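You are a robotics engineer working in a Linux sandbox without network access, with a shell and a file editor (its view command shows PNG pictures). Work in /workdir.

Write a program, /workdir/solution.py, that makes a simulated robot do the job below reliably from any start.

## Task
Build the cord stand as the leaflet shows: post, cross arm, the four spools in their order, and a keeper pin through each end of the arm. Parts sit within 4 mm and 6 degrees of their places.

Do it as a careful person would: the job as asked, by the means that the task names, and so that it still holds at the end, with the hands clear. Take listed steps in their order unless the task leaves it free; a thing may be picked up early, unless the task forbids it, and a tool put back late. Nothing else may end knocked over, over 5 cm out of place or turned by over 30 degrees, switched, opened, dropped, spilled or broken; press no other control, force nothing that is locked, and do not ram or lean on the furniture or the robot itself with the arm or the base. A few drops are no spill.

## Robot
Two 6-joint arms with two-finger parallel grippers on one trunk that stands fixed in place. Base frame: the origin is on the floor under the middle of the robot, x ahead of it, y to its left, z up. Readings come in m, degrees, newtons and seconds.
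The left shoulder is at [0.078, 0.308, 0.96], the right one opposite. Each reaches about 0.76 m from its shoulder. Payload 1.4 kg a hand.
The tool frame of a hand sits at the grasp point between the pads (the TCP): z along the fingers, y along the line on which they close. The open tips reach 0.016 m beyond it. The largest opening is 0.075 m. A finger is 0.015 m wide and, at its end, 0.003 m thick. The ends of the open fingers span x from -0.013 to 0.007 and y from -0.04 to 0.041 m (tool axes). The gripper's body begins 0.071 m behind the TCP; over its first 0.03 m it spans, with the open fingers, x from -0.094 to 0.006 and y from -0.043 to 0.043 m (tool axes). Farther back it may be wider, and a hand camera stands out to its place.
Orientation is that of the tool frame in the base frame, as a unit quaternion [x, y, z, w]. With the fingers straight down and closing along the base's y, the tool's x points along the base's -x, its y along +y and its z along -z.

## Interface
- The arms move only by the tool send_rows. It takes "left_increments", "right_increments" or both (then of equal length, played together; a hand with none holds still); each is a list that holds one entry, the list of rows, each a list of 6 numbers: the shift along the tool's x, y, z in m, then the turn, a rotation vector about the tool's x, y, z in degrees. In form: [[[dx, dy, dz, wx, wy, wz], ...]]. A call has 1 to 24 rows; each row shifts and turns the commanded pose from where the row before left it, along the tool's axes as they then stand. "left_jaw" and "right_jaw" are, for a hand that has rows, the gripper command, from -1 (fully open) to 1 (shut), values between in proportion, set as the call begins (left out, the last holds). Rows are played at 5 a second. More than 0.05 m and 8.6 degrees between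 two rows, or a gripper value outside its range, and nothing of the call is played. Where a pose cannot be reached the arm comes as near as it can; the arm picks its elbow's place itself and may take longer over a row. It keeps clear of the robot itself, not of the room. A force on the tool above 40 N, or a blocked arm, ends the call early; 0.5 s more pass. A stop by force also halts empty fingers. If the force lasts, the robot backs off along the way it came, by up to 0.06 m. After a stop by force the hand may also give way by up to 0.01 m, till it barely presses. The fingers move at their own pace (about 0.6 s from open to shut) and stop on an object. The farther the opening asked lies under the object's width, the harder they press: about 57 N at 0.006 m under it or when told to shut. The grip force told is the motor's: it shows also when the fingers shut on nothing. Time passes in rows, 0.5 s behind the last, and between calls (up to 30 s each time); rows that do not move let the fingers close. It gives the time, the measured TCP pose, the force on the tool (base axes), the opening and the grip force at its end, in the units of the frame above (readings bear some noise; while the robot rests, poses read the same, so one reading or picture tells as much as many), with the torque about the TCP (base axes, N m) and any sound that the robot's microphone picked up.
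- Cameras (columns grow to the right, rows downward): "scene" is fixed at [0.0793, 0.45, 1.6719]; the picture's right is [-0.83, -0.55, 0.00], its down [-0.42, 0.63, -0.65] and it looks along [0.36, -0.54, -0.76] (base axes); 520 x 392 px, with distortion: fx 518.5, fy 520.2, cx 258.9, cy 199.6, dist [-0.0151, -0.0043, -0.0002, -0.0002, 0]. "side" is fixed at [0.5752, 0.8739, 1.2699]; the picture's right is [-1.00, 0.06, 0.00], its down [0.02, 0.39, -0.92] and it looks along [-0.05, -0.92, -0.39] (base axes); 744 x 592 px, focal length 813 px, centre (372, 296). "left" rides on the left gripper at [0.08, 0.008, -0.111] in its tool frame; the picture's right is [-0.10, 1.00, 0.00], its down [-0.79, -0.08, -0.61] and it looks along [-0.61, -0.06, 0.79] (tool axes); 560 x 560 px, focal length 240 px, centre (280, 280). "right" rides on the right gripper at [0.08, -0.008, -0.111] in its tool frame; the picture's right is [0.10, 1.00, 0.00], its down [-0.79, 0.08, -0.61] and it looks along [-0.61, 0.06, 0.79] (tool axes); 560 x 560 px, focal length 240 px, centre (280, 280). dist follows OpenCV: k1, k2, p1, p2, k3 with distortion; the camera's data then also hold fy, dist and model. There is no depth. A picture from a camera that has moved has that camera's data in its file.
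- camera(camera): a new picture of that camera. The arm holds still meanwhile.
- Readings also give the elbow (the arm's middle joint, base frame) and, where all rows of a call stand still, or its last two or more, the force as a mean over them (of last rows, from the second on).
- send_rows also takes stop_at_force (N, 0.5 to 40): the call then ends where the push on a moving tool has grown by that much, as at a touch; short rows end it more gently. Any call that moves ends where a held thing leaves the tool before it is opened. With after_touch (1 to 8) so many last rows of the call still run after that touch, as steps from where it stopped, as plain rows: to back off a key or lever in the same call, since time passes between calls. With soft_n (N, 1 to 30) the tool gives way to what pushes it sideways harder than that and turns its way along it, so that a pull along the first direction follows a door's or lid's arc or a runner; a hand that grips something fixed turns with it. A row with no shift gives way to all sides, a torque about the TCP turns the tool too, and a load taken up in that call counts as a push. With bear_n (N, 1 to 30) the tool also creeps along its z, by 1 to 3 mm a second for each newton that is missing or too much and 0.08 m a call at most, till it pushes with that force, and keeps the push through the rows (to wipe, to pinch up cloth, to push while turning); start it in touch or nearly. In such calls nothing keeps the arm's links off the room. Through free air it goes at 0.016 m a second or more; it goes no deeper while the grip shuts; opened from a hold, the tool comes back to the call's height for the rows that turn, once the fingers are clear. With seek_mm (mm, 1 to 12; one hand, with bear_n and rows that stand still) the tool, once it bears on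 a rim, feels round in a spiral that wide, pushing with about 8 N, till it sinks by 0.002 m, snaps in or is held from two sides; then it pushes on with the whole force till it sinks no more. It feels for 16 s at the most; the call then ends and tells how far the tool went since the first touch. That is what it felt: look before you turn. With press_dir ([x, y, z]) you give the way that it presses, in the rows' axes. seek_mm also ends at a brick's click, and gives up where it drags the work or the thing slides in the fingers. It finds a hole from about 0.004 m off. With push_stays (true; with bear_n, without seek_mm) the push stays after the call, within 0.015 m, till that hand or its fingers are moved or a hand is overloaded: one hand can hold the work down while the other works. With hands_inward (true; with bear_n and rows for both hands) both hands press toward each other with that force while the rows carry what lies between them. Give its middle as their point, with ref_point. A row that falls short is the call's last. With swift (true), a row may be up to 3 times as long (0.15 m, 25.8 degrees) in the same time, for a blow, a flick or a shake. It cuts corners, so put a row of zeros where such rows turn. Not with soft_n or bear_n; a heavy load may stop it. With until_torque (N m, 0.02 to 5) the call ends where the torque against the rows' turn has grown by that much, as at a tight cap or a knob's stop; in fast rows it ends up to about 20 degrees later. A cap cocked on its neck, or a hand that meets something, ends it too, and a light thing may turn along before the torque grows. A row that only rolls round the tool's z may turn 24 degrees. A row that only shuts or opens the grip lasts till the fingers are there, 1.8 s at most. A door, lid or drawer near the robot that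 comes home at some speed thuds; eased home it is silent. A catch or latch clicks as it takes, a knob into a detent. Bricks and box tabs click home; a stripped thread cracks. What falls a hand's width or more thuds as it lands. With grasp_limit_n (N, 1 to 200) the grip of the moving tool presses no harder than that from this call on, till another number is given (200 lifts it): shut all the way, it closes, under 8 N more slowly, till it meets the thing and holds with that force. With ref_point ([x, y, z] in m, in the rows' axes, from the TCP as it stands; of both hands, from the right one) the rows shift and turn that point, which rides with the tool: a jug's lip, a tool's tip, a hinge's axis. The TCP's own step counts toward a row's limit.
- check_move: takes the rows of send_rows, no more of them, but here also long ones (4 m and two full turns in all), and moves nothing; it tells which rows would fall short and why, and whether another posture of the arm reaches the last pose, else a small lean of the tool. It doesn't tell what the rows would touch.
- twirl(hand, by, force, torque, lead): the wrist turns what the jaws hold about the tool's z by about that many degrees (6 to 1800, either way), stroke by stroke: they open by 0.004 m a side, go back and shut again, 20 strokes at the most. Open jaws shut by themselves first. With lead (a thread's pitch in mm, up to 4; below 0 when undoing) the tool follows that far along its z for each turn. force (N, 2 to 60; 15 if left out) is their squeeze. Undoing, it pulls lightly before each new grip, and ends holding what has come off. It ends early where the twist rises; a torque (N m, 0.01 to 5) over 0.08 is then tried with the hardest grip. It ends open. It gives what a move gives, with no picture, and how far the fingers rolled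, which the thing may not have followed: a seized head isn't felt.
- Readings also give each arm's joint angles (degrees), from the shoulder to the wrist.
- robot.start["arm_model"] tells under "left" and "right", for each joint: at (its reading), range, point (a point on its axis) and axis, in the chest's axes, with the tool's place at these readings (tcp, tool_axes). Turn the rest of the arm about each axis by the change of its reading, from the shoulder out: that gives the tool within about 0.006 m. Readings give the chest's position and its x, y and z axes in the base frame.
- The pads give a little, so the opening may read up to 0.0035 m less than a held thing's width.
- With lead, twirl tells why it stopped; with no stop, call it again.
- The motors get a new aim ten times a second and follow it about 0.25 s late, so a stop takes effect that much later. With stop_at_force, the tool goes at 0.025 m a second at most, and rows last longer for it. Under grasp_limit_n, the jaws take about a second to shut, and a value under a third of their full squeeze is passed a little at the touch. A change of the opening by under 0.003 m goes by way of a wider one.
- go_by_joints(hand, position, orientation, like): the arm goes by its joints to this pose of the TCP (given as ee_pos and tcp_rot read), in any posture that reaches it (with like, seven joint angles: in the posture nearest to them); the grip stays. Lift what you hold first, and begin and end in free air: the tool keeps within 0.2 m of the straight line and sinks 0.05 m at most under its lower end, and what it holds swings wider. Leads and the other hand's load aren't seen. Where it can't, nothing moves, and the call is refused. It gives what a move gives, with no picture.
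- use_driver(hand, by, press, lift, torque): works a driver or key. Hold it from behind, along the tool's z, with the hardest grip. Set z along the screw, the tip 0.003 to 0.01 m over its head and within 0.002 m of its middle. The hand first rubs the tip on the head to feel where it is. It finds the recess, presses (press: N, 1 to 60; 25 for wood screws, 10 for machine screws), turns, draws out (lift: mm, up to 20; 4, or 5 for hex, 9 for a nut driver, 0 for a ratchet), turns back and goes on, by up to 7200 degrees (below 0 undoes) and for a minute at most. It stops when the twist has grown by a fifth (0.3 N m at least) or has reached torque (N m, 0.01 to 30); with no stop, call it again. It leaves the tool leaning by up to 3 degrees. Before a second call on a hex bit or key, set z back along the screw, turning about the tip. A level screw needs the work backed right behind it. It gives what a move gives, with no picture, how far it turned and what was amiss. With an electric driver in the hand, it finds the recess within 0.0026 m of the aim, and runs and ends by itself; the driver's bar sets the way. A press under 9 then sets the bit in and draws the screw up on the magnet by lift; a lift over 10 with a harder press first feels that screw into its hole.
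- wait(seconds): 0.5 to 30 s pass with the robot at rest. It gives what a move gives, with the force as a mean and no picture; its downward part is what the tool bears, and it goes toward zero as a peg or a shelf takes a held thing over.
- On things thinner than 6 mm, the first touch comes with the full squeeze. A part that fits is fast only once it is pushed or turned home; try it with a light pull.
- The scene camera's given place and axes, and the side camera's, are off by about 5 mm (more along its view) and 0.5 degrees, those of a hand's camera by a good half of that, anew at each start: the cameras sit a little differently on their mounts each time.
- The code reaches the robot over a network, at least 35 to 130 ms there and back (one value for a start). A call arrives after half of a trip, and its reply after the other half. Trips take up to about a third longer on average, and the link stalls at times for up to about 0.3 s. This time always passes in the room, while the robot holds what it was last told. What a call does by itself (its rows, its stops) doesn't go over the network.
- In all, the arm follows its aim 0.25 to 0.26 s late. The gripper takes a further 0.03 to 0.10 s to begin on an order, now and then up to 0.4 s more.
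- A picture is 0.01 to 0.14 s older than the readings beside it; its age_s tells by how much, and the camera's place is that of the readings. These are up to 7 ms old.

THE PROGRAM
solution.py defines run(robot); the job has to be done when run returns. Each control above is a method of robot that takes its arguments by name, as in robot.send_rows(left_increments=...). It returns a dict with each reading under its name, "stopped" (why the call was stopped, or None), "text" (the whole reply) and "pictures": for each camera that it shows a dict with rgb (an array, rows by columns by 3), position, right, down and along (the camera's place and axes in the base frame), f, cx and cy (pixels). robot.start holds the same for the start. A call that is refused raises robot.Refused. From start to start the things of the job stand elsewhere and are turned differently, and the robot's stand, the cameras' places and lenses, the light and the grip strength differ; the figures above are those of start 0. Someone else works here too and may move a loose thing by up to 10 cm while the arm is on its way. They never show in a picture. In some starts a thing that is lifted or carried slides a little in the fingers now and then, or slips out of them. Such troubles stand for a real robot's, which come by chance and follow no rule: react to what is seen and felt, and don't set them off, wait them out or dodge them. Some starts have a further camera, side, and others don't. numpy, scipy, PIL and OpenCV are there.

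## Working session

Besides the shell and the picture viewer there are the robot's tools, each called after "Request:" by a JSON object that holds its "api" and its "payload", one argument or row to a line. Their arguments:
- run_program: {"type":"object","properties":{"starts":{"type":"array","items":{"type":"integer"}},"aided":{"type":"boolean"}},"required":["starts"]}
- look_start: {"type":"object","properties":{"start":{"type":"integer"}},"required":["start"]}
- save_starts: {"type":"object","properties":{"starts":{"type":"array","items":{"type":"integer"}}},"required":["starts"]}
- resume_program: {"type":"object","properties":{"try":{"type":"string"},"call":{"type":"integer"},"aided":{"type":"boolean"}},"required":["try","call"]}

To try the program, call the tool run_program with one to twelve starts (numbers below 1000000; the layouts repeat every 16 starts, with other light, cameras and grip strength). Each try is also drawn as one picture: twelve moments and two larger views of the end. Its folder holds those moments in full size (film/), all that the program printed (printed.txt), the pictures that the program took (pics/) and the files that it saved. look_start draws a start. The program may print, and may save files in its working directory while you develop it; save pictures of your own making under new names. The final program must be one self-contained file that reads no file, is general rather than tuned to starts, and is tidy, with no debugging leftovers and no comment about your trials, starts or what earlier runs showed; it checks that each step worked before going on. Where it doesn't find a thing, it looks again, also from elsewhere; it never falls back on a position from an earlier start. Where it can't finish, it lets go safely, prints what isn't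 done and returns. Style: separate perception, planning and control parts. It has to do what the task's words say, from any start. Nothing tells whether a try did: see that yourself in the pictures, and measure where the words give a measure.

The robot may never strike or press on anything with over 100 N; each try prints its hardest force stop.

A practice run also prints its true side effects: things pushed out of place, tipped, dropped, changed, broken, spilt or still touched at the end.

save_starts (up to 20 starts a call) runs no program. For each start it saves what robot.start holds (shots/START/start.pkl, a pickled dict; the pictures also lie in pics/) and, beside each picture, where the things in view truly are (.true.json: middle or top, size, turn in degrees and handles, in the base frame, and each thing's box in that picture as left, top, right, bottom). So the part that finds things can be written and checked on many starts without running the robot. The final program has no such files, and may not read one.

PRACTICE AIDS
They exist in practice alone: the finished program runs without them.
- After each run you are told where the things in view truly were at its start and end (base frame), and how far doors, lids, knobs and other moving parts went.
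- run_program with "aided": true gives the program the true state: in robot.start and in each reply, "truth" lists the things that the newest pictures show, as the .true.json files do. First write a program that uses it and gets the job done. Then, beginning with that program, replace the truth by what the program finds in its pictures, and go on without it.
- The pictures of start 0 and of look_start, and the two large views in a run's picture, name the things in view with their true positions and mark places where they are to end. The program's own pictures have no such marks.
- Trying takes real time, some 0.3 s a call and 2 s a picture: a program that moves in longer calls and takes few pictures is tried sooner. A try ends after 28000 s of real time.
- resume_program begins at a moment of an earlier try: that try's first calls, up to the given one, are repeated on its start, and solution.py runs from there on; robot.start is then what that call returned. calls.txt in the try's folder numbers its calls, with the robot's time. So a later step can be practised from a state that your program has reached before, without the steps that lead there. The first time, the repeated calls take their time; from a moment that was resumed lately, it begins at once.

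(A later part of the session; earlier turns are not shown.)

```bash
cd /workdir; cat src/h_arm.py src/e_world.py; cat dev/tail.py dev/build.py dev/t0.py dev/t_plan.py
```

```text
# ============================================================================
# CONTROL
# ============================================================================

class Arm:
    """Drives one arm. Its joints are soft and stick, so the command leads them by their friction."""

    # Per joint: a constant, and a part that grows with the torque of the arm's weight.
    FRICTION = np.array([[0.44, 0.30, 0.57, 0.53, 0.65, 0.59], [0, 0.15, 0.08, 0.46, 0.25, 0]]) * DEG
    DROOP = np.array([[0, 0.04, -0.15, -0.07, 0.02, 0], [0, -0.05, 0, -0.26, -0.67, -0.45]]) * DEG
    STIFFNESS = np.array([80.0, 80, 80, 10, 10, 10])
    STILL = np.array([0.04, 0.04, 0.05, 0.09, 0.11, 0.2]) * DEG
    FAST, SLOW = 0.030, 0.008

    def __init__(self, robot, body, bodies):
        self.robot, self.body, self.bodies = robot, body, bodies
        self.learned, self.command = np.zeros((2, 6)), None

    def _lead(self, q):
        """How far the command has to lead each joint when that turns backward, and forward."""
        torque = self.body.chain.weight_torque(q)
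        friction = self.FRICTION[0] + self.FRICTION[1] * np.abs(torque)
        return self.DROOP[0] + self.DROOP[1] * torque + np.outer([-1, 1], friction) + self.learned

    def _read(self, reply):
        for body in self.bodies.values():
            body.read(reply)

    def _anchor(self):
        """Rows count from the commanded pose, so set that to a known one where the arm stands."""
        T = self.body.chain.fk(self.body.motors + self._lead(self.body.q).mean(0))
        try:
            self._read(self.robot.go_by_joints(hand=self.body.side, position=T[:3, 3].tolist(),
                                               orientation=Rotation.from_matrix(T[:3, :3]).as_quat().tolist()))
        except self.robot.Refused:
            pass
        self.command = T

    def _send(self, poses, **options):
        """Command these poses one after another; Trouble if the robot stops or falls short."""
        side, rows, last = self.body.side, [], self.command
        for T in poses:
            x = gap(last, T)
            count = int(max(norm(x[:3]) / 0.047, norm(x[3:]) / (8.2 * DEG))) + 1
            between = nudge(last, np.linspace(0, 1, count + 1)[:, None] * x)
            rows += (gap(between[:-1], between[1:]) / np.repeat([1, DEG], 3)).tolist()
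            last = T
        for first in range(0, len(rows), 24):
            self.command = None
            reply = self.robot.send_rows(**{side + "_increments": [rows[first:first + 24]]}, **options)
            self._read(reply)
            if "commanded pose is now the measured one" in f"{reply['stopped']} {reply['text']}":
                raise Blocked(f"the {side} arm was blocked")
            if reply["stopped"] or "out of reach" in reply["text"]:
                raise Trouble(f"the {side} arm was stopped: {reply['stopped'] or 'out of reach'}")
        self.command = last

    def follow(self, path, pace=FAST, push=None, touching=False):
        """Go through true joint angles at a pace (m a row). push = (force, point in the tool frame)."""
        body = self.body
        if self.command is None:
            self._anchor()
        path = np.vstack([body.q, path])
        if np.isnan(path).any():
            raise Trouble("a pose is out of reach")
        steps = gap(body.chain.fk(path[:-1]), body.chain.fk(path[1:]))
        length = np.r_[0, np.cumsum(np.maximum(norm(steps[:, :3]), 0.28 * norm(steps[:, 3:])) + 1e-9)]
        marks = np.linspace(0, length[-1], int(length[-1] / pace) + 2)[1:]
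        at, way, commands = body.q.copy(), np.zeros(6), []
        for q in np.stack([np.interp(marks, length, column) for column in path.T], 1):
            moves = np.abs(q - at) > self.STILL
            way[moves], at[moves] = np.sign(q - at)[moves], q[moves]
            aim = at - body.model.bend(body.torque(at), np.where(way == 0, body.slack, way))
            torque = -body.load_torque(at)
            if push is not None:
                torque += push[0] @ body.chain.jacobian(at, push[1])[:3]
            lead = self._lead(at)
            middle = aim + lead.mean(0) + torque / self.STIFFNESS
            commands.append(middle + way * (lead[1] - lead[0]) / 2)
        before = body.motors
        self._send(body.chain.fk(np.array(commands + commands[-1:] * 3 + [middle])))
        if not touching and push is None:
            self._learn(aim - body.motors, way, np.abs(body.motors - before) < self.STILL)

    def _learn(self, short, way, stuck):
        """Adapt the lead to how far each joint fell short of its aim; more than friction explains needs a new anchor."""
        if np.abs(short).max() > 1.6 * DEG:
            self.learned, self.command = np.zeros((2, 6)), None
            note("ANCHOR", short / DEG)
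            return
        gain = np.where(stuck, 0.8, np.where(np.abs(short) > 0.4 * DEG, 0.5, 0.2))
        change = np.array([way < 0, way > 0]) * gain * np.clip(short, -0.7 * DEG, 0.7 * DEG)
        self.learned = np.clip(0.93 * self.learned + change, -0.9 * DEG, 0.9 * DEG)

    def straight(self, T, pace=SLOW, **options):
        self.follow(self.body.model.ik(line(self.body.tool.T, T)[1:]), pace, **options)

    def reach(self, T, within, point=ORIGIN, free=ORIGIN, tries=4):
        """Go straight to a pose and correct till a point of the tool is there. Along free, less care is taken."""
        for _ in range(tries):
            miss = apply(self.body.tool.T, point) - apply(T, point)
            miss -= 0.7 * free * (miss @ free)
            if norm(miss) < within and norm(gap(self.body.tool.T, T)[3:]) < 1.2 * DEG:
                return
            self.straight(T)

    def jaws(self, opening, force=200):
        """Open the fingers so far, or shut them for 0."""
        if self.command is None:
            self._anchor()
        jaw = float(np.clip(1 - 2 * opening / WIDEST, -1, 1))
        self._send([self.command] * 4, **{self.body.side + "_jaw": jaw}, grasp_limit_n=force)


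# ----------------------------------------------------------------------------
# What is known: the robot's own body, and the things on the table
# ----------------------------------------------------------------------------

class Calibration:
    """A Kalman filter for the difference between an arm's motors and its true joints and tool."""

    BASE, TIP, OFFSET, SAG, PLAY, LOCAL = (slice(k, k + 6) for k in range(0, 36, 6))
    LOCAL_SIGMA = np.array([0.06, 0.06, 0.08, 0.14, 0.12, 0.12]) * DEG

    def __init__(self, chain):
        self.chain = chain
        self.x = np.zeros(36)
        self.x[self.PLAY] = -0.12 * DEG
        self.P = block_diag(spread(12, 12, 12, 0.4, 0.5, 0.5), spread(0.7, 0.7, 0.7, 0.3, 0.3, 0.3),
                            np.diag((np.array([1.0, 1.0, 1.0, 3.0, 3.0, 2.5]) * DEG) ** 2),
                            np.diag((np.array([0.01, 0.1, 0.15, 0.7, 0.8, 0.5]) * DEG) ** 2),
                            np.eye(6) * (0.1 * DEG) ** 2, np.diag(self.LOCAL_SIGMA ** 2))

    def bend(self, torque, slack):
        """True joint angles less motor angles."""
        x = self.x
        return x[self.OFFSET] + x[self.SAG] * torque + x[self.PLAY] * slack + x[self.LOCAL]

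    def base(self):
        return nudge(pose(p=self.chain.base), self.x[self.BASE]) @ pose(p=-self.chain.base)

    def frames(self, q):
        """True poses of the links and the tool at true joint angles."""
        base = self.base()
        *links, tool = (base @ T for T in self.chain.frames(q))
        return [*links, nudge(tool, self.x[self.TIP])]

    def fk(self, q):
        return self.frames(q)[3]

    def ik(self, T):
        return self.chain.ik(inv(self.base()) @ T @ inv(nudge(np.eye(4), self.x[self.TIP])))

    def margin(self, q):
        return np.minimum(self.chain.margin(q), self.chain.margin(q - self.x[self.OFFSET]))

    def sensitivity(self, q, torque, slack):
        """The tool's motion, in its own axes, per unit of each unknown."""
        tool = self.chain.fk(q)
        joints = block_diag(tool[:3, :3].T, tool[:3, :3].T) @ self.chain.jacobian(q)
        return np.hstack([adjoint(inv(tool) @ pose(p=self.chain.base)), np.eye(6),
                          joints, joints * torque, joints * slack, joints])

    def travel(self, angle):
        """What was learned only for the last posture fades as the joints move away from it."""
        keep = np.ones(36)
        keep[self.LOCAL] = np.exp(-angle / (25 * DEG))
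        self.x *= keep
        self.P *= np.outer(keep, keep)
        self.P[self.LOCAL, self.LOCAL] += np.diag((1 - keep[self.LOCAL] ** 2) * self.LOCAL_SIGMA ** 2)

    def absorb(self, H, before, after, change):
        """Take in a fit that moved the tool by change and shrank its covariance from before to after."""
        gain = self.P @ H.T @ np.linalg.inv(before)
        self.x += gain @ change
        self.P -= gain @ (before - after) @ gain.T


class Body:
    """One arm as it truly stands: joints, tool, fingers, camera and what it holds."""

    READING_NOISE = spread(0.15, 0.15, 0.15, 0.04, 0.04, 0.04)
    GEAR_PLAY = 0.15 * DEG

    def __init__(self, start, side):
        self.side = side
        self.chain = Chain(start, side)
        self.model = Calibration(self.chain)
        self.mount, self.mount_cov = MOUNTS[side], spread(2, 2, 3.5, 0.25, 0.25, 0.25)
        self.mount_pictures, self.held = 0, None
        self.motors, self.slack = None, np.zeros(6)
        self.read(start)

    def read(self, reply):
        """Take in a reading; the TCP's place refines the rounded joint angles."""
        motors = np.array(reply[self.side + "_joint angles"])[REAL_JOINTS] * DEG
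        J = self.chain.jacobian(motors)[:3]
        miss = np.array(reply[self.side + "_ee_pos"]) - self.chain.fk(motors)[:3, 3]
        motors += J.T @ np.linalg.solve(J @ J.T + 0.12 ** 2 * np.eye(3), miss)
        if self.motors is not None:
            change = motors - self.motors
            self.slack = np.clip(self.slack + change * (np.abs(change) > 0.11 * DEG) / self.GEAR_PLAY, -1, 1)
            self.model.travel(np.maximum(np.abs(change) - 0.11 * DEG, 0).sum())
        self.motors, self.opening = motors, reply[self.side + "_grip_width"]
        self.force = np.array(reply[self.side + "_wrist_force"])
        self.place()

    def load_torque(self, q):
        """Torque of the held part's weight about each joint."""
        if self.held is None:
            return np.zeros(6)
        return -9.81 * self.held.kind.mass * self.chain.jacobian(q, apply(self.held.T, self.held.shape.centre))[2]

    def torque(self, q):
        return self.chain.weight_torque(q) + self.load_torque(q)

    def place(self):
        """Make new nodes for the present posture; earlier views keep the old ones."""
        torque = self.torque(self.motors)
        self.q = self.motors + self.model.bend(torque, self.slack)
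        self.H = self.model.sensitivity(self.q, torque, self.slack)
        *links, tool = self.model.frames(self.q)
        self.tool = Node(tool, cov=self.H @ self.model.P @ self.H.T + self.READING_NOISE)
        self.eye = Node(self.mount, self.tool, cov=self.mount_cov)
        self.fingers = [Node(shift(y=k * self.opening / 2), self.tool, FINGER_SHAPES[k]) for k in (1, -1)]
        self.links = [Node(T, None, shape) for T, shape in zip(links, LINKS)]
        self.palm, self.camera = Node(np.eye(4), self.tool, PALM), Node(np.eye(4), self.tool, CAMERA)
        if self.held is not None:
            self.held.parent = self.tool

    def pieces(self):
        return self.fingers + self.links + [self.palm, self.camera]

    def berth(self, q):
        """The room that the other arm must leave to this one in a posture."""
        return [Node(T, None, shape) for T, shape in zip(self.model.frames(q), BERTHS)]


class Rest:
    """A way in which a part can lie, and the patch by which it then shows from above."""

    def __init__(self, R, anchor, sway, height, length, width, stuffs):
        self.T = pose(R) @ pose(p=-np.array(anchor) * MM)
        self.sway = np.array(sway) * DEG
        self.height, self.length, self.width, self.stuffs = height * MM, length * MM, width * MM, stuffs


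class Kind:
    """A sort of part: its shape, mass, the turns that leave it the same, and the ways it lies.

    The first few of these ways are steady enough to leave the part in on purpose.
    """

    def __init__(self, name, shape, mass, twins, rests, steady=2):
        self.name, self.shape, self.mass, self.twins = name, shape, mass, twins
        self.rests, self.steady = rests, steady
        self.round = len(twins) > 4


class Part(Node):
    """A part of the kit. It is lost (place unknown), loose, held or built into the seat it was brought to."""

    def __init__(self, name, kind):
        super().__init__(np.eye(4), None, kind.shape, None)
        self.name, self.kind, self.state = name, kind, "lost"
        self.seat = None

    def centre(self):
        return apply(self.world(), self.shape.centre)


ON_SIDE = spin(1, np.pi / 2)
AROUND = turn(2, np.arange(0, 360, 10))


def post_kind():
    return Kind("post", post_shape(), 0.04, turn(2, [0, 90, 180, 270]),
                [Rest(ON_SIDE, (0, 0, 62), (4, 4), 14, 100, 16, [WOOD]),
                 Rest(np.eye(3), (0, 0, 62), (0.3, 0.3), 62, 16, 16, [WOOD])])


def arm_kind():
    rests = [Rest(spin(0, roll * DEG), (0, 0, ROD_HEIGHT), (4, 12), height, 236, 8, [STEEL, WOOD])
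             for roll, height in ((0, 26), (90, 17), (180, 11))]
    return Kind("arm", arm_shape(), 0.12, turn(2, [0, 180]), rests)


def spool_kind(colour):
    stuffs = [colour, colour + CORD]
    return Kind("spool", spool_shape(colour), 0.04, np.vstack([AROUND, AROUND @ turn(0, 180)]),
                [Rest(ON_SIDE, ORIGIN, (9, 0.1), 24, 34, 34, stuffs),
                 Rest(np.eye(3), ORIGIN, (5, 5), 20, 34, 34, stuffs)])


def pin_kind():
    return Kind("pin", pin_shape(), 0.005, AROUND,
                [Rest(ON_SIDE, ORIGIN, (5, 0.1), 6.4, 9, 9, [YELLOW]),
                 Rest(np.eye(3), ORIGIN, (1, 1), PIN_TIP, 9, 9, [YELLOW]),
                 Rest(spin(0, np.pi), ORIGIN, (1, 1), HEAD_HALF, 9, 9, [YELLOW])], steady=1)


class World:
    """The things on the table. The board's pose, once found, anchors the world frame."""

    CELL = 2 * MM
    AREA = np.array([[-0.28, -0.64], [0.36, 0.64]])

    def __init__(self):
        self.board = Node(np.eye(4), None, board_shape())
        self.table = Node(np.eye(4), self.board, table_shape())
        self.foot = Node(pose(p=np.array(FOOT_ON_BOARD) * MM), self.board, foot_shape(),
                         spread(2, 2, 0.05, 0.02, 0.02, 1))
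        self.post, self.arm = Part("post", post_kind()), Part("cross arm", arm_kind())
        self.spools = [Part(name + " spool", spool_kind(colour)) for name, colour
                       in (("red", RED), ("black", BLACK), ("blue", BLUE), ("green", GREEN))]
        pin = pin_kind()
        self.pins = [Part("keeper pin", pin), Part("keeper pin", pin)]
        self.parts = [self.post, self.arm, *self.spools, *self.pins]
        self.leaflet = None
        self.cells = np.dstack(np.meshgrid(*[np.arange(a, b, self.CELL) for a, b in self.AREA.T], indexing="ij"))
        self.chart()

    def chart(self):
        """Map the height and material of whatever a part can lie on, in the board's frame."""
        far, T = 50.0, self.board.world()
        rays = unit(at_height(self.cells.reshape(-1, 2), -far)) @ T[:3, :3].T
        depth, stuff, _ = cast(self.furniture(), apply(T, far * EZ), rays)
        self.heights = (far + depth * (rays @ T[:3, 2])).reshape(self.cells.shape[:2])
        self.stuffs = stuff.reshape(self.cells.shape[:2])

    def ground(self, points):
        """Height of the surface under world points."""
        T = self.board.T
        index = np.round((((points - T[:3, 3]) @ T[:3, :2]) - self.AREA[0]) / self.CELL).astype(int)
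        index = np.clip(index, 0, np.array(self.heights.shape) - 1)
        return T[2, 3] + self.heights[index[..., 0], index[..., 1]]

    def set_down(self, T, shape):
        """The poses T, raised or lowered until the shape just touches the surface."""
        points = apply(T, shape.probes)
        return moved(T, (self.ground(points) - points[..., 2]).max(-1)[..., None] * EZ)

    def furniture(self):
        return [self.table, self.board, self.foot]

    def with_state(self, *states):
        return [part for part in self.parts if part.state in states]

    def things(self, *but):
        """Everything whose place is known."""
        return [thing for thing in self.furniture() + self.with_state("loose", "held", "built") if thing not in but]

    def sockets(self, part):
        """Poses in which the board holds such a part upright."""
        places = {"post": [HOLDER_ON_BOARD], "pin": [(-75.1, y, PIN_TIP + 1) for y in (-225.2, -280.2)]}
        return [self.board.T @ pose(p=np.array(p) * MM) for p in places.get(part.kind.name, ())]
import time as _time, pickle as _pickle, os as _os, traceback as _tb
np.set_printoptions(precision=1, suppress=True, linewidth=200)
_S = dict(n=0, t0=_time.process_time(), clock=0, calls=0, sets=[], log=None, out=None, truth=None, views={})
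def note(*w): print(f"[{_S['calls']:3d} {_S['clock']:4.0f}s p{_S['n']:02d}]", *[round(float(x), 2) if isinstance(x, (float, np.floating)) else x for x in w], flush=True, file=_S['out'])
class _Rec:
    def __init__(s, r): s.r, s.start, s.Refused = r, r.start, r.Refused; _S['log'] = open('log.pkl', 'wb'); s._dump('start', {}, r.start)
    def _dump(s, name, kw, rep):
        d = dict(rep); d['pictures'] = {k: dict(v, rgb=cv2.imencode('.png', v['rgb'])[1]) for k, v in rep.get('pictures', {}).items()}
        _pickle.dump((name, kw, d), _S['log']); _S['log'].flush()
    def __getattr__(s, name):
        def f(**kw):
            try: rep = getattr(s.r, name)(**kw)
            except s.Refused as e: note('REFUSED', name, e); raise
            _S['calls'] += 1; _S['clock'] = rep.get('clock', _S['clock']); s._dump(name, kw, rep)
            if name == 'camera': _S['n'] += 1; _S['truth'] = rep.get('truth')
            else:
                _flush()
                odd = [l for l in rep['text'].splitlines() if not l.startswith(('left_', 'right_', 'clock', 'chest', 'stops so far', 'stopped in')) and 'joints allow' not in l]
                if rep['stopped'] or odd: note('text', rep['stopped'], ' | '.join(odd)[:300])
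            return rep
        return f
def _flush():
    for n, view in _S['views'].values():
        last = {}
        for e, p, r in _S['sets']:
            if e.view is view: last[id(e.thing.shape), id(e.thing) if isinstance(e.thing, Part) else 0] = (p, e.found, e.trust, r)
        _pickle.dump(('overlay', n, list(last.values())), _S['log'])
    _S['sets'], _S['views'] = [], {}
_fit = fit
def fit(views, things, scene, free, *a, **k):
    sets, covs = _fit(views, things, scene, free, *a, **k)
    if isinstance(things[0], Part) or things[0].parent is not None or len(things) > 1:
        _S['sets'] += [(e, np.float32(e.view.project(apply(e.thing.world(), e.points))[0]), np.float32(e.residuals())) for e in sets]
    _S['last'] = support(sets, *things)
    return sets, covs
_take = Eyes._take
def _take2(s, name): v = _take(s, name); v.number = _S['n']; _S['views'][id(v)] = (_S['n'], v); return v
Eyes._take = _take2
_look = Eyes.look
def _look2(s, name):
    b = s.bodies.get(name); T = b and b.tool.T; v = _look(s, name)
    x = gap(T, b.tool.T) / POSE_UNITS if b else np.zeros(6)
    if v is None or _S['last'][0] < .9 or _S['last'][1] < 500 or norm(x[:3]) > 2.5 or not b: note('look', name, v is not None, np.round(_S['last'][0], 2), int(_S['last'][1]), x)
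    return v
Eyes.look = _look2
def _node(n): return (n.world(), n.T, n.cov)
def _snap(eyes, views, part, what):
    W = eyes.world
    d = dict(what=what, board=W.board.T, foot=_node(W.foot), part=W.parts.index(part), parts=[(p.state, *_node(p)) for p in W.parts],
             views=[(v.number, v.eye.world(), v.tones[0, 0].copy(), [(n.world(), _SHAPES.index(n.shape)) for n in v.robot]) for v in views])
    _pickle.dump(('snap', _S['n'], d), _S['log'])
_SHAPES = [FINGER_SHAPES[1], FINGER_SHAPES[-1], *LINKS, PALM, CAMERA]
_measure = Eyes.measure
def _measure2(s, views, part):
    _snap(s, views, part, 'measure')
    T = part.T; r = _measure(s, views, part); x = gap(T @ pose(p=part.shape.centre), part.T @ pose(p=part.shape.centre)) / POSE_UNITS
    if r is None and part.state != 'loose' or r is not None and (r < .72 or norm(x[:3]) > 1.5 or norm(x[3:]) > 2.5): note('      measure', part.name, part.state, r, int(_S['last'][1]), x)
    return r
Eyes.measure = _measure2
_find = Finder.find
def _find2(s, part, near=None):
    r = _find(s, part, near); note('find', part.name, 'near' if near else '', r, r and apply(inv(s.world.board.T), part.centre()) / MM); return r
Finder.find = _find2
_reach = Arm.reach
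def _reach2(s, T, within, point=ORIGIN, *a, **k):
    n = _S['calls']; _reach(s, T, within, point, *a, **k); m = (apply(s.body.tool.T, point) - apply(T, point)) / MM
    if _S['calls'] - n > 3 or norm(m) > 2: note('      reach', _S['calls'] - n, 'calls, miss', m, gap(s.body.tool.T, T)[3:] / DEG)
Arm.reach = _reach2
_jaws = Arm.jaws
def _jaws2(s, *a, **k):
    _jaws(s, *a, **k)
    if not a[0]: note('   jaws', s.body.side, round(s.body.opening / MM, 1))
Arm.jaws = _jaws2
_send = Arm._send
def _send2(s, poses, **k):
    _pickle.dump(('command', s.body.side, (s.command, np.array(poses), s.learned.copy(), s.body.motors.copy(), s.body.held is not None)), _S['log']); _send(s, poses, **k)
Arm._send = _send2
_run = run
def run(robot):
    _S['out'] = open('notes.txt', 'w')
    try: _run(_Rec(robot))
    except Exception: print(_tb.format_exc())
    _flush(); _S['log'].flush(); note('END cpu', _time.process_time() - _S['t0'])
import glob,sys,os
ROOT=os.path.dirname(os.path.dirname(os.path.abspath(__file__)))
def source(upto='z'): return ''.join(open(f).read() for f in sorted(glob.glob(ROOT+'/src/*.py')) if os.path.basename(f)[0]<=upto)
if __name__=='__main__':
    s=source(); open(ROOT+'/dev/sol.py','w').write(s)
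    open(ROOT+'/solution.py','w').write(s+''.join('\n\n'+open(f).read() for f in sys.argv[1:]))
from t_plan import *
np.set_printoptions(precision=3,suppress=True,linewidth=200)
W,B=load(0); P=Planner(W,B); part=W.spools[3]
G=P.grips['spool']; body=B['right']; place=levelled(part.kind,part.T); print(G.width)
for late in (0,1):
  if late:
    for s in P.seats[:5]: p=s.parts[0]; p.state='built'; p.parent=s.base; p.T=s.T; p.seat=s
  obst=P.obstacles(part); sp=Space(body,obst)
  for g in np.flatnonzero(G.width<.041):
    for k,tw in enumerate(part.kind.twins):
        tool=place@tw@G.T[g]; q=body.model.ik(tool); m=body.model.margin(q)
        if not np.isnan(q).any() and tool[2,2]<-.4 and m>-40*DEG:
              f=sp.finger_room(tool[None],G.width[g]+5*MM)
              _,fo,wr,_=body.model.frames(q)
              print(late,g,k,show(tool),np.round(q/DEG),'m %.1f'%(m/DEG),'finger %.1f'%(f/MM),'arm %.1f'%(sp.arm_room(q[None])/MM),np.array([round(clearance(apply(T,S.probes)[None],obst)/MM,1) for T,S in ((fo,LINKS[1]),(wr,LINKS[2]),(tool,PALM),(tool,CAMERA))]))
import sys; sys.path.insert(0,'dev')
from t_start import *
def load(n):
    for m in (n,n+16,n-16):
        try: d=pickle.load(open(f'v/world{m}.pkl','rb'))
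        except FileNotFoundError: continue
        if all(s=='loose' for s,_ in d['parts']): break
    robot=Still(n); W=World(); B={h:Body(robot.start,h) for h in SIDES}
    W.board.T=pose(p=d['bt'])
    for p,(s,T) in zip(W.parts,d['parts']):
        p.state,p.T=s,W.board.T@T
        if s=='loose' and not any(norm(p.T[:3,3]-S[:3,3])<.006 for S in W.sockets(p)): p.T=W.set_down(p.T,p.shape)
    return W,B
def show(T): 
    z=T[:3,2]; return f"tilt {np.degrees(np.arccos(-z[2])):3.0f} az {np.degrees(np.arctan2(z[1],z[0])):4.0f}"
def say(part,leg,t):
    print(f"   {part.name:12s} {leg.body.side:5s} {'fit ' if leg.final else 'park'} cost {leg.cost:4.1f} w {leg.width*1000:.0f} take[{show(leg.take.tool)} open {(leg.take.opening-leg.width)*1000:2.0f} c {leg.take.cost:.1f}] give[{show(leg.give.tool)} open {(leg.give.opening-leg.width)*1000:2.0f} c {leg.give.cost:.1f}] {time.time()-t:.1f}s",flush=True)
def simulate(W,B):
    P=Planner(W,B)
    for seat in P.seats:
        stand=inv(W.foot.world())
        for part in W.with_state('loose'):
            x,y,_=apply(stand,part.centre()); t=time.time()
            if part.kind.round and part not in seat.parts and x>-.1 and abs(y)<.2 and P.seats.index(seat)<3:
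                leg=P.way_aside(part,True)
                if leg: print('  early before',seat.name); say(part,leg,t); part.T=leg.target
        for k in range(4):
            t=time.time(); opts=[(p,P.way(p,seat)) for p in seat.parts if p.state=='loose']
            good=[o for o in opts if o[1]]
            if not opts: print('   missing'); break
            if not good: part=opts[0][0]; print(f'   {part.name:12s} NO WAY {time.time()-t:.1f}s',(inv(W.board.T)@part.T)[:3,3]*1000); break
            part,leg=min(good,key=lambda o:o[1].cost)
            if leg.cost>2.5 or not leg.final: say(part,leg,t)
            part.T=leg.target
            if leg.final: break
        if opts: part.state='built'; part.parent=seat.base; part.T=seat.T; part.seat=seat
if __name__=='__main__':
  for n in map(int,sys.argv[1:]):
    W,B=load(n); print('layout',n,W.board.T[:2,3]); simulate(W,B)
```

```bash
cd /workdir; cat src/f_eyes.py
```

```text
# ----------------------------------------------------------------------------
# Looking: the board, the hands' true places, and the parts
# ----------------------------------------------------------------------------

def lookup(image, pixels, outside):
    """Nearest-pixel values of an image."""
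    index = np.round(np.clip(pixels, -2, 9999)).astype(int)
    within = (index >= 0).all(-1) & (index < image.shape[1::-1]).all(-1)
    return np.where(within, image[index[..., 1] * within, index[..., 0] * within], outside)


def wide(image):
    """Only those bright areas of a map that are wider than any part, or that run off its rim."""
    padded = np.pad(image, 20, constant_values=1)
    return cv2.morphologyEx(padded, cv2.MORPH_OPEN, np.ones((21, 21)))[20:-20, 20:-20]


class Evidence:
    """How much better each pixel of a view suits a part than what is known to be there."""

    def __init__(self, view, things):
        self.view = view
        self.depth, stuff = view.expect(things)
        self.usual = np.zeros(stuff.shape, np.float32)
        for known in np.unique(stuff):
            self.usual[stuff == known] = colour_odds(view.tones[stuff == known], known)
        self.plain = cv2.morphologyEx(stuff.astype(np.uint8), cv2.MORPH_GRADIENT, np.ones((3, 3))) == 0
        self.floor = (stuff != TABLE) | (self.usual > np.maximum(colour_odds(view.tones, STEEL), 0))
        self._gains = {}

    def gain(self, stuff):
        if stuff not in self._gains:
            odds = colour_odds(self.view.tones, stuff) - self.usual
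            self._gains[stuff] = (np.tanh(odds / 3) * self.plain).astype(np.float32)
        return self._gains[stuff]

    def visible(self, points):
        """Pixels of world points, their distances, and which of them nothing known hides."""
        pixels, depth = self.view.project(points)
        distance = norm(points - self.view.eye.world()[:3, 3])
        return pixels, distance, (depth > 0.03) & (lookup(self.depth, pixels, 0) > distance - 4 * MM)

    def vote(self, shape, T):
        """For each pose of a shape: the gain over its visible skin, and that skin's size in pixels."""
        points = apply(T, shape.skin)
        pixels, distance, seen = self.visible(points)
        normals = shape.skin_normals @ np.swapaxes(T[..., :3, :3], -1, -2)
        facing = ((self.view.eye.world()[:3, 3] - points) * normals).sum(-1) / distance
        area = seen * np.maximum(facing, 0) * shape.skin_area * (self.view.f / distance) ** 2
        gains = np.zeros(area.shape)
        for stuff in np.unique(shape.skin_stuff):
            some = shape.skin_stuff == stuff
            gains[..., some] = lookup(self.gain(stuff), pixels[..., some, :], 0)
        return (gains * area).sum(-1), area.sum(-1)


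class Finder:
    """Searches a set of views for parts whose place is not known."""

    def __init__(self, world, views, *doubted):
        self.world, self.views = world, views
        self.evidence = [Evidence(view, world.things(*doubted)) for view in views]
        self.off_table = wide(1 - self._from_above(0, lambda e: e.floor)[0]) > 0.55

    def leaflet(self):
        """A solid that covers the leaflet: the wide thing behind the board, leaning away."""
        cells = self.world.cells[::2, ::2]
        behind = self.off_table & (cells[..., 0] > BOARD_HALF[0] * MM) & (np.abs(cells[..., 1]) < 0.42)
        _, labels, stats, _ = cv2.connectedComponentsWithStats(behind.astype(np.uint8))
        if len(stats) < 2 or stats[1:, cv2.CC_STAT_AREA].max() < 100:
            return None
        patch = cells[labels == 1 + stats[1:, cv2.CC_STAT_AREA].argmax()]
        base = at_height(cv2.convexHull(patch.astype(np.float32))[:, 0], -BOARD_THICK * MM)
        shape = Shape(10)
        shape.solids.append(Solid(np.vstack([base, base + (0.2, 0, 0), base + (0.12, 0, 0.24)]), ANY))
        return Node(np.eye(4), self.world.board, shape.done())

    def _from_above(self, height, image_of):
        """An image of every view, laid on the map at a height and averaged; and the number of views."""
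        world = self.world
        level = np.minimum(world.heights, 0)[::2, ::2, None] + height
        points = apply(world.board.T, np.dstack([world.cells[::2, ::2], level]))
        total, count = np.zeros(level.shape[:2], np.float32), np.zeros(level.shape[:2], np.float32)
        for evidence in self.evidence:
            pixels, distance, seen = evidence.visible(points)
            weight = seen * np.minimum(evidence.view.f / distance / 600, 1)
            total += weight * lookup(image_of(evidence), pixels, 0)
            count += weight
        return total / (count + 0.2), points

    def _candidates(self, rest, near):
        """Places and headings (x, y, yaw) at which the map shows the patch of a part lying so."""
        cell = 2 * self.world.CELL
        gain, points = self._from_above(rest.height, lambda e: np.max([e.gain(s) for s in rest.stuffs], 0))
        gain = np.where(self.off_table, -0.5, gain - 2 * wide(np.maximum(cv2.dilate(gain, np.ones((3, 3))), 0)))
        reach = int(rest.length / cell / 2) + 2
        offsets = np.dstack(np.mgrid[-reach:reach + 1, -reach:reach + 1]) * cell
        yaws = np.arange(0, 180, 3 if rest.length > 2 * rest.width else 180) * DEG
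        responses = []
        for yaw in yaws:
            along = np.abs(offsets @ spin(2, yaw)[:2, :2])
            kernel = np.clip((np.array([rest.length, rest.width]) / 2 - along) / cell + 0.5, 0, 1).prod(2)
            responses.append(cv2.filter2D(gain.astype(np.float32), -1, kernel / kernel.sum()))
        best, heading = np.max(responses, 0), yaws[np.argmax(responses, 0)]
        if near is not None:
            best[norm(points[..., :2] - near[0][:2]) > near[1]] = -1
        found = []
        while len(found) < 3 and best.max() > 0.08:
            at = np.unravel_index(best.argmax(), best.shape)
            found.append((*points[at][:2], heading[at] + np.arctan2(*self.world.board.T[1::-1, 0])))
            best[norm(points[..., :2] - points[at][:2]) < max(0.02, rest.length / 3)] = -1
        return found

    def merit(self, shape, T):
        """The mean gain over the shape's skin; a pose that shows little of it counts for less."""
        votes = [evidence.vote(shape, T) for evidence in self.evidence]
        return sum(gain / np.sqrt(area + 20) for gain, area in votes)

    def _settle(self, part, rest, x, y, yaw):
        """The resting pose near a candidate that best explains the colours."""
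        def poses(v):
            R = spin(2, v[:, 2]) @ spin(1, v[:, 3]) @ spin(0, v[:, 4])
            return self.world.set_down(pose(R, at_height(v[:, :2], 0)) @ rest.T, part.shape)

        def score(v):
            return self.merit(part.shape, poses(v)) - 0.15 * ((v[:, 3:] / rest.sway) ** 2).sum(1)

        long = rest.length > 2 * rest.width
        yaws = yaw + np.arange(0, 360, 180 if long else 15) * DEG
        first = np.array([(x, y, a, 0, 0) for a in yaws])
        sigmas = np.r_[5 * MM, 5 * MM, (2 if long else 20) * DEG, rest.sway]
        best, merit = climb(score, first[score(first).argmax()], np.diag(sigmas ** 2), 5, 80)
        return merit, poses(best[None])[0]

    def _best_pose(self, part, near):
        """The pose of a part that suits the views best, with its covariance; or None."""
        world = self.world
        guesses = [self._settle(part, rest, *at) for rest in part.kind.rests for at in self._candidates(rest, near)]
        guesses = [T for _, T in sorted(guesses, key=lambda guess: -guess[0])[:4]]
        guesses += world.sockets(part) if near is None else [part.T]
        others, results = world.things(part), []
        for T in guesses:
            trial = Node(T, None, part.shape, loose_doubt(part.kind, T, 2.5, 5))
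            sets, (cov,) = fit(self.views, [trial], others + [trial], [trial], 4)
            share, length = support(sets, trial)
            gain, area = np.sum([evidence.vote(part.shape, trial.T) for evidence in self.evidence], 0)
            room = min(thing.shape.distance(apply(inv(thing.world()) @ trial.T, part.shape.probes)).min()
                       for thing in others if thing is not world.board)
            if share > 0.58 and length > 40 and gain > 0.1 * area and room > -4 * MM:
                results.append((share + 0.5 * gain / area, trial.T, cov))
        return max(results, key=lambda result: result[0])[1:] if results else None

    def find(self, part, near=None):
        """Look for one part, anywhere or within near = (point, radius). True if it was found."""
        best = self._best_pose(part, near)
        if best is not None:
            (part.T, part.cov), part.parent, part.state, part.seat = best, None, "loose", None
            self.evidence = [Evidence(view, self.world.things()) for view in self.views]
        return best is not None

    def foot(self):
        """Where on the board the foot stands, if it is not where it was."""
        foot = self.world.foot

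        def poses(v):
            return foot.T @ pose(spin(2, v[:, 2]), at_height(v[:, :2], 0))

        cov = np.diag(np.array([0.05, 0.05, 12 * DEG]) ** 2)
        best, _ = climb(lambda v: self.merit(foot.shape, foot.parent.T @ poses(v)), np.zeros(3), cov, 8, 150)
        return poses(best[None])[0]


FITS = 0.5


def in_axes_of(T, cov):
    """A covariance given in the outer frame's axes, as seen in the axes of T."""
    R = block_diag(T[:3, :3], T[:3, :3])
    return R.T @ cov @ R


def about_centre(kind, cov):
    """A part's covariance from that of its middle; a round part's spin is not estimated."""
    if kind.round:
        cov = cov.copy()
        cov[5, :], cov[:, 5], cov[5, 5] = 0, 0, (0.05 * DEG) ** 2
    to_centre = adjoint(pose(p=kind.shape.centre))
    return to_centre @ cov @ to_centre.T


def loose_doubt(kind, T, mm, degrees):
    """Covariance for a part that lies at about T: its height is known better than its place."""
    return about_centre(kind, in_axes_of(T, spread(mm, mm, mm / 2.5, degrees / 1.5, degrees / 1.5, degrees)))


def grip_doubt(kind, T, mm, degrees):
    """Covariance for a part at about T in the tool frame: it slides and turns between the pads."""
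    to_part = adjoint(inv(T))
    cov = to_part @ spread(mm, mm / 5, mm, degrees / 4, degrees, degrees / 4) @ to_part.T
    return about_centre(kind, cov) if kind.round else cov


def refit(views, part, scene, mean, doubts, restarts):
    """Measure a part that is expected at mean, doubting that more and more until it fits every view.

    Returns the share of its outline that shows, or None if too little of it is in view.
    The part is left as it was unless the share is at least FITS.
    """
    last, cov = part.T, part.cov
    near = about_centre(part.kind, spread(0.8, 0.8, 0.8, 1.5, 1.5, 1.5))
    others = np.random.default_rng(4).multivariate_normal(np.zeros(6), doubts[1], restarts, method="eigh")
    trials = [(doubts[0], (last, near))] + [(doubt, None) for doubt in doubts[1:]]
    trials += [(doubts[-1], (nudge(mean, x * (1 + 2 * k / restarts)), near)) for k, x in enumerate(others)]
    results = []
    for doubt, head_start in trials:
        part.T, part.cov = mean, doubt
        sets, (after,) = fit(views, [part], scene, [part], 4, head_start)
        share, length = support(sets, part)
        x = gap(mean, part.T)
        price = 0.05 * bool(results) + 0.02 * np.sqrt(x @ np.linalg.solve(doubts[1], x))
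        results.append((share - price - (length < 40), share, length, part.T, after))
        if all(found >= 0.72 * total - 4 for found, total in map(Edges.tally, sets)):
            break
    _, share, length, T, after = max(results, key=lambda result: result[0])
    part.T, part.cov = (T, after) if share >= FITS and length >= 40 else (last, cov)
    return share if length >= (40 if share >= FITS else 70) else None


class Eyes:
    """Takes pictures and keeps the world and the bodies true to them."""

    def __init__(self, robot, world, bodies):
        self.robot, self.world, self.bodies = robot, world, bodies
        self.fixed = {}
        for name in ("scene", "side"):
            picture = robot.start["pictures"].get(name)
            if picture is not None:
                axes = np.column_stack([picture["right"], picture["down"], picture["along"]])
                self.fixed[name] = Node(pose(Rotation.from_matrix(axes).as_matrix(), picture["position"]),
                                        cov=spread(8, 8, 14, 0.7, 0.7, 0.7))

    def _take(self, name):
        picture = self.robot.camera(camera=name)["pictures"][name]
        own = self.bodies.get(name)
        pieces = [piece for body in self.bodies.values() if body is not own for piece in body.pieces()]
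        if own is None:
            return View(picture, self.fixed[name], pieces)
        return View(picture, own.eye, pieces + own.fingers + [own.palm])

    def _blueness(self, view):
        """+1 where a view shows the board, -1 where it doesn't, 0 where the robot is in the way."""
        free = cv2.erode((view.expect([])[1] == ANY).astype(np.uint8), np.ones((9, 9)))
        blue = np.tanh(6 * (view.tones[..., 2] - view.tones[..., 1] - 0.18))
        return cv2.GaussianBlur(blue * free, (0, 0), 2)

    def _board_pattern(self):
        """Points on and around the board, in its frame, with +1 for those that are blue."""
        world = self.world
        points = np.dstack([world.cells, world.heights])[::5, ::5].reshape(-1, 3)
        signs = np.where(world.stuffs[::5, ::5].ravel() == BOARD, 1.0, -1.0)
        near = (np.abs(points[:, :2]) < (np.array(BOARD_HALF) + 45) * MM).all(1)
        return points[near], signs[near]

    def find_board(self, with_hands):
        """Place the board, and with it the world. Returns the fixed cameras' views, or None."""
        views = [self._take(name) for name in list(self.fixed) + list(self.bodies) * with_hands]
        maps = [self._blueness(view) for view in views]
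        points, signs = self._board_pattern()

        def poses(v):
            return pose(spin(2, v[:, 3]), v[:, :3])

        def score(v):
            placed = apply(poses(v), points)
            agree = sum(lookup(image, view.project(placed)[0], 0) @ signs for view, image in zip(views, maps))
            return agree - 8 * ((v[:, 2] - 0.75) / 0.015) ** 2

        cov = np.diag(np.array([0.08, 0.12, 0.01, 6 * DEG]) ** 2)
        best, agreement = climb(score, np.array([0.47, 0, 0.75, 0]), cov, 9)
        if agreement < 0.25 * len(points):
            return None
        self.world.board.T = poses(best[None])[0]
        return [view for view in views[:len(self.fixed)] if self._register(view, view.eye, True) is not None]

    def _align(self, view, node):
        """Bring a camera whose place is known only roughly near enough for the edges to be found."""
        points, signs = self._board_pattern()
        points = apply(self.world.board.T, points)
        first, eye_in_node = node.T, inv(node.world()) @ view.eye.world()
        depth = view.project(points)[1]
        weights = signs * np.clip(view.f / np.maximum(depth, 0.1) / 600, 0, 1.5) * (depth > 0.05)
        image, precision = self._blueness(view), np.linalg.inv(node.cov)

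        def score(x):
            local = apply(inv(nudge(first, x) @ eye_in_node), points)
            pixels = view.centre + view.f * local[..., :2] / np.maximum(local[..., 2:], 1e-3)
            return lookup(image, pixels, 0) @ weights - 2 * ((x @ precision) * x).sum(1)

        return nudge(first, climb(score, np.zeros(6), 1.5 * node.cov, 8)[0])

    def _register(self, view, node, rough):
        """Fit a camera's node to the board and the foot. Returns its covariance then, or None."""
        world = self.world
        landmarks = [world.board, world.foot]
        first, cov, foot, tones = node.T, node.cov, world.foot.T, view.tones
        searches = [(1, 0.6), (9, 0.6)]
        for wider, need in searches if rough else [(0, 0.6), *searches, (0, 0.35)]:
            node.cov = cov * max(wider, 1)
            view.tones = tones.copy()
            node.T = guess = self._align(view, node) if wider else first
            view.balance(view.expect(world.things())[1])
            node.T = first
            sets, (after, foot_after) = fit([view], landmarks, world.things(), [node, world.foot], 5,
                                            (guess, spread(5, 5, 5, 1, 1, 1)) if wider else None)
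            share, length = support(sets, *landmarks)
            board_share, board_length = support(sets, world.board)
            if share > need or (board_share > 0.75 and board_length > 300) or (length < 100 and not wider):
                world.foot.cov = foot_after + spread(0.1, 0.1, 0.001, 0.001, 0.001, 0.05)
                self._follow_foot(view, *support(sets, world.foot))
                information = np.linalg.inv(after) - np.linalg.inv(node.cov) + np.linalg.inv(cov)
                node.cov = after + spread(0.1, 0.1, 0.1, 0.01, 0.01, 0.01)
                return np.linalg.inv(information)
            node.T, node.cov, world.foot.T = first, cov, foot
        return None

    def _follow_foot(self, view, share, length):
        """If the foot doesn't show where it stood, look for where it has gone."""
        world, foot = self.world, self.world.foot
        if share > 0.5 or length < 300:
            return
        last, cov = foot.T, foot.cov
        for search in (False, True):
            foot.T = last
            foot.T = Finder(world, [view], foot).foot() if search else last
            foot.cov = spread(5, 5, 0.05, 0.02, 0.02, 3)
            sets, (after,) = fit([view], [foot], world.things(), [foot], 6)
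            note("FOOT", share, length, support(sets, foot), gap(last, foot.T) / POSE_UNITS)
            if support(sets, foot)[0] > 0.75:
                foot.cov = after + spread(1, 1, 0.001, 0.001, 0.001, 0.5)
                world.chart()
                return
        foot.T, foot.cov = last, cov

    def _fit_mount(self, view, body):
        """The fingers' outline tells how the camera sits on the hand."""
        sets, (cov,) = fit([view], body.fingers, [], [body.eye], 4)
        if support(sets, *body.fingers)[0] > 0.75:
            body.mount, body.mount_cov = body.eye.T, cov + spread(0.2, 0.2, 0.2, 0.02, 0.02, 0.02)
            body.mount_pictures += 1
        body.eye.T = body.mount

    def look(self, name):
        """A new picture with its camera placed by what it shows, or None if it can't be placed."""
        view = self._take(name)
        body = self.bodies.get(name)
        if body is None:
            return None if self._register(view, view.eye, False) is None else view
        if body.mount_pictures < 3 and body.held is None and body.opening > 0.07:
            self._fit_mount(view, body)
        tool, predicted, before = body.tool, body.tool.T, body.tool.cov
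        after = self._register(view, tool, np.trace(before[3:, 3:]) > (1.2 * DEG) ** 2)
        if after is None:
            return None
        body.model.absorb(body.H, before, after, gap(predicted, tool.T))
        body.q = body.model.ik(tool.T)
        return view

    def measure(self, views, part):
        """Measure a part whose pose is about known. Returns the share of it that shows, or None."""
        kind, T, scene = part.kind, part.T, self.world.things()
        if part.state == "built":
            doubts = [about_centre(kind, wider * part.seat.play) for wider in (1, 1, 12)]
            return refit(views, part, scene, part.seat.T, doubts, 4)
        if part.state == "held":
            doubts = [part.cov + grip_doubt(kind, T, *by) for by in ((0.3, 0.7), (2.5, 5), (6, 12))]
            return refit(views, part, scene, T, doubts, 10)
        doubts = [part.cov + loose_doubt(kind, T, *by) for by in ((0.8, 1.5), (3, 6), (7, 12))]
        return refit(views, part, scene, T, doubts, 0)

    def review(self, view):
        """Measure the loose parts that show well in a view; those that have gone are lost.

        From afar, a part that shows where it was is left as it was.
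        """
        for part in self.world.with_state("loose"):
            pixels, depth = view.project(apply(part.T, part.shape.corners))
            if 0.03 < depth.min() < 0.42 and view.inside(pixels).mean() > 0.6:
                before, centre = (part.T, part.cov), part.centre()
                share = self.measure([view], part)
                if share is not None and share < 0.72:
                    found = Finder(self.world, [view], part).find(part, (part.centre(), 0.04))
                    part.state = "loose" if found or share >= FITS else "lost"
                if depth.min() > 0.22 and norm(part.centre() - centre) < 3 * MM:
                    part.T, part.cov = before

    def find_in_seat(self, views, part):
        """Look for a part all along its way into its seat. True if it is there."""
        seat, results = part.seat, []
        doubt = about_centre(part.kind, seat.play + spread(0.5, 0.5, 2.5, 1, 1, 1))
        for out in np.arange(0, seat.depth - 3 * MM, 6 * MM):
            trial = Node(seat.T @ shift(z=out), seat.base, part.shape, doubt)
            sets, (cov,) = fit(views, [trial], self.world.things(part) + [trial], [trial], 4)
            share, length = support(sets, trial)
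            results.append((share * (length > 30), trial.T, cov))
            if results[-1][0] > 0.85:
                break
        share, T, cov = max(results, key=lambda result: result[0])
        note("   in seat", share, len(results), gap(seat.T, T) / POSE_UNITS)
        if share > 0.55:
            part.T, part.cov, part.parent, part.state = T, cov, seat.base, "built"
        return share > 0.55
```

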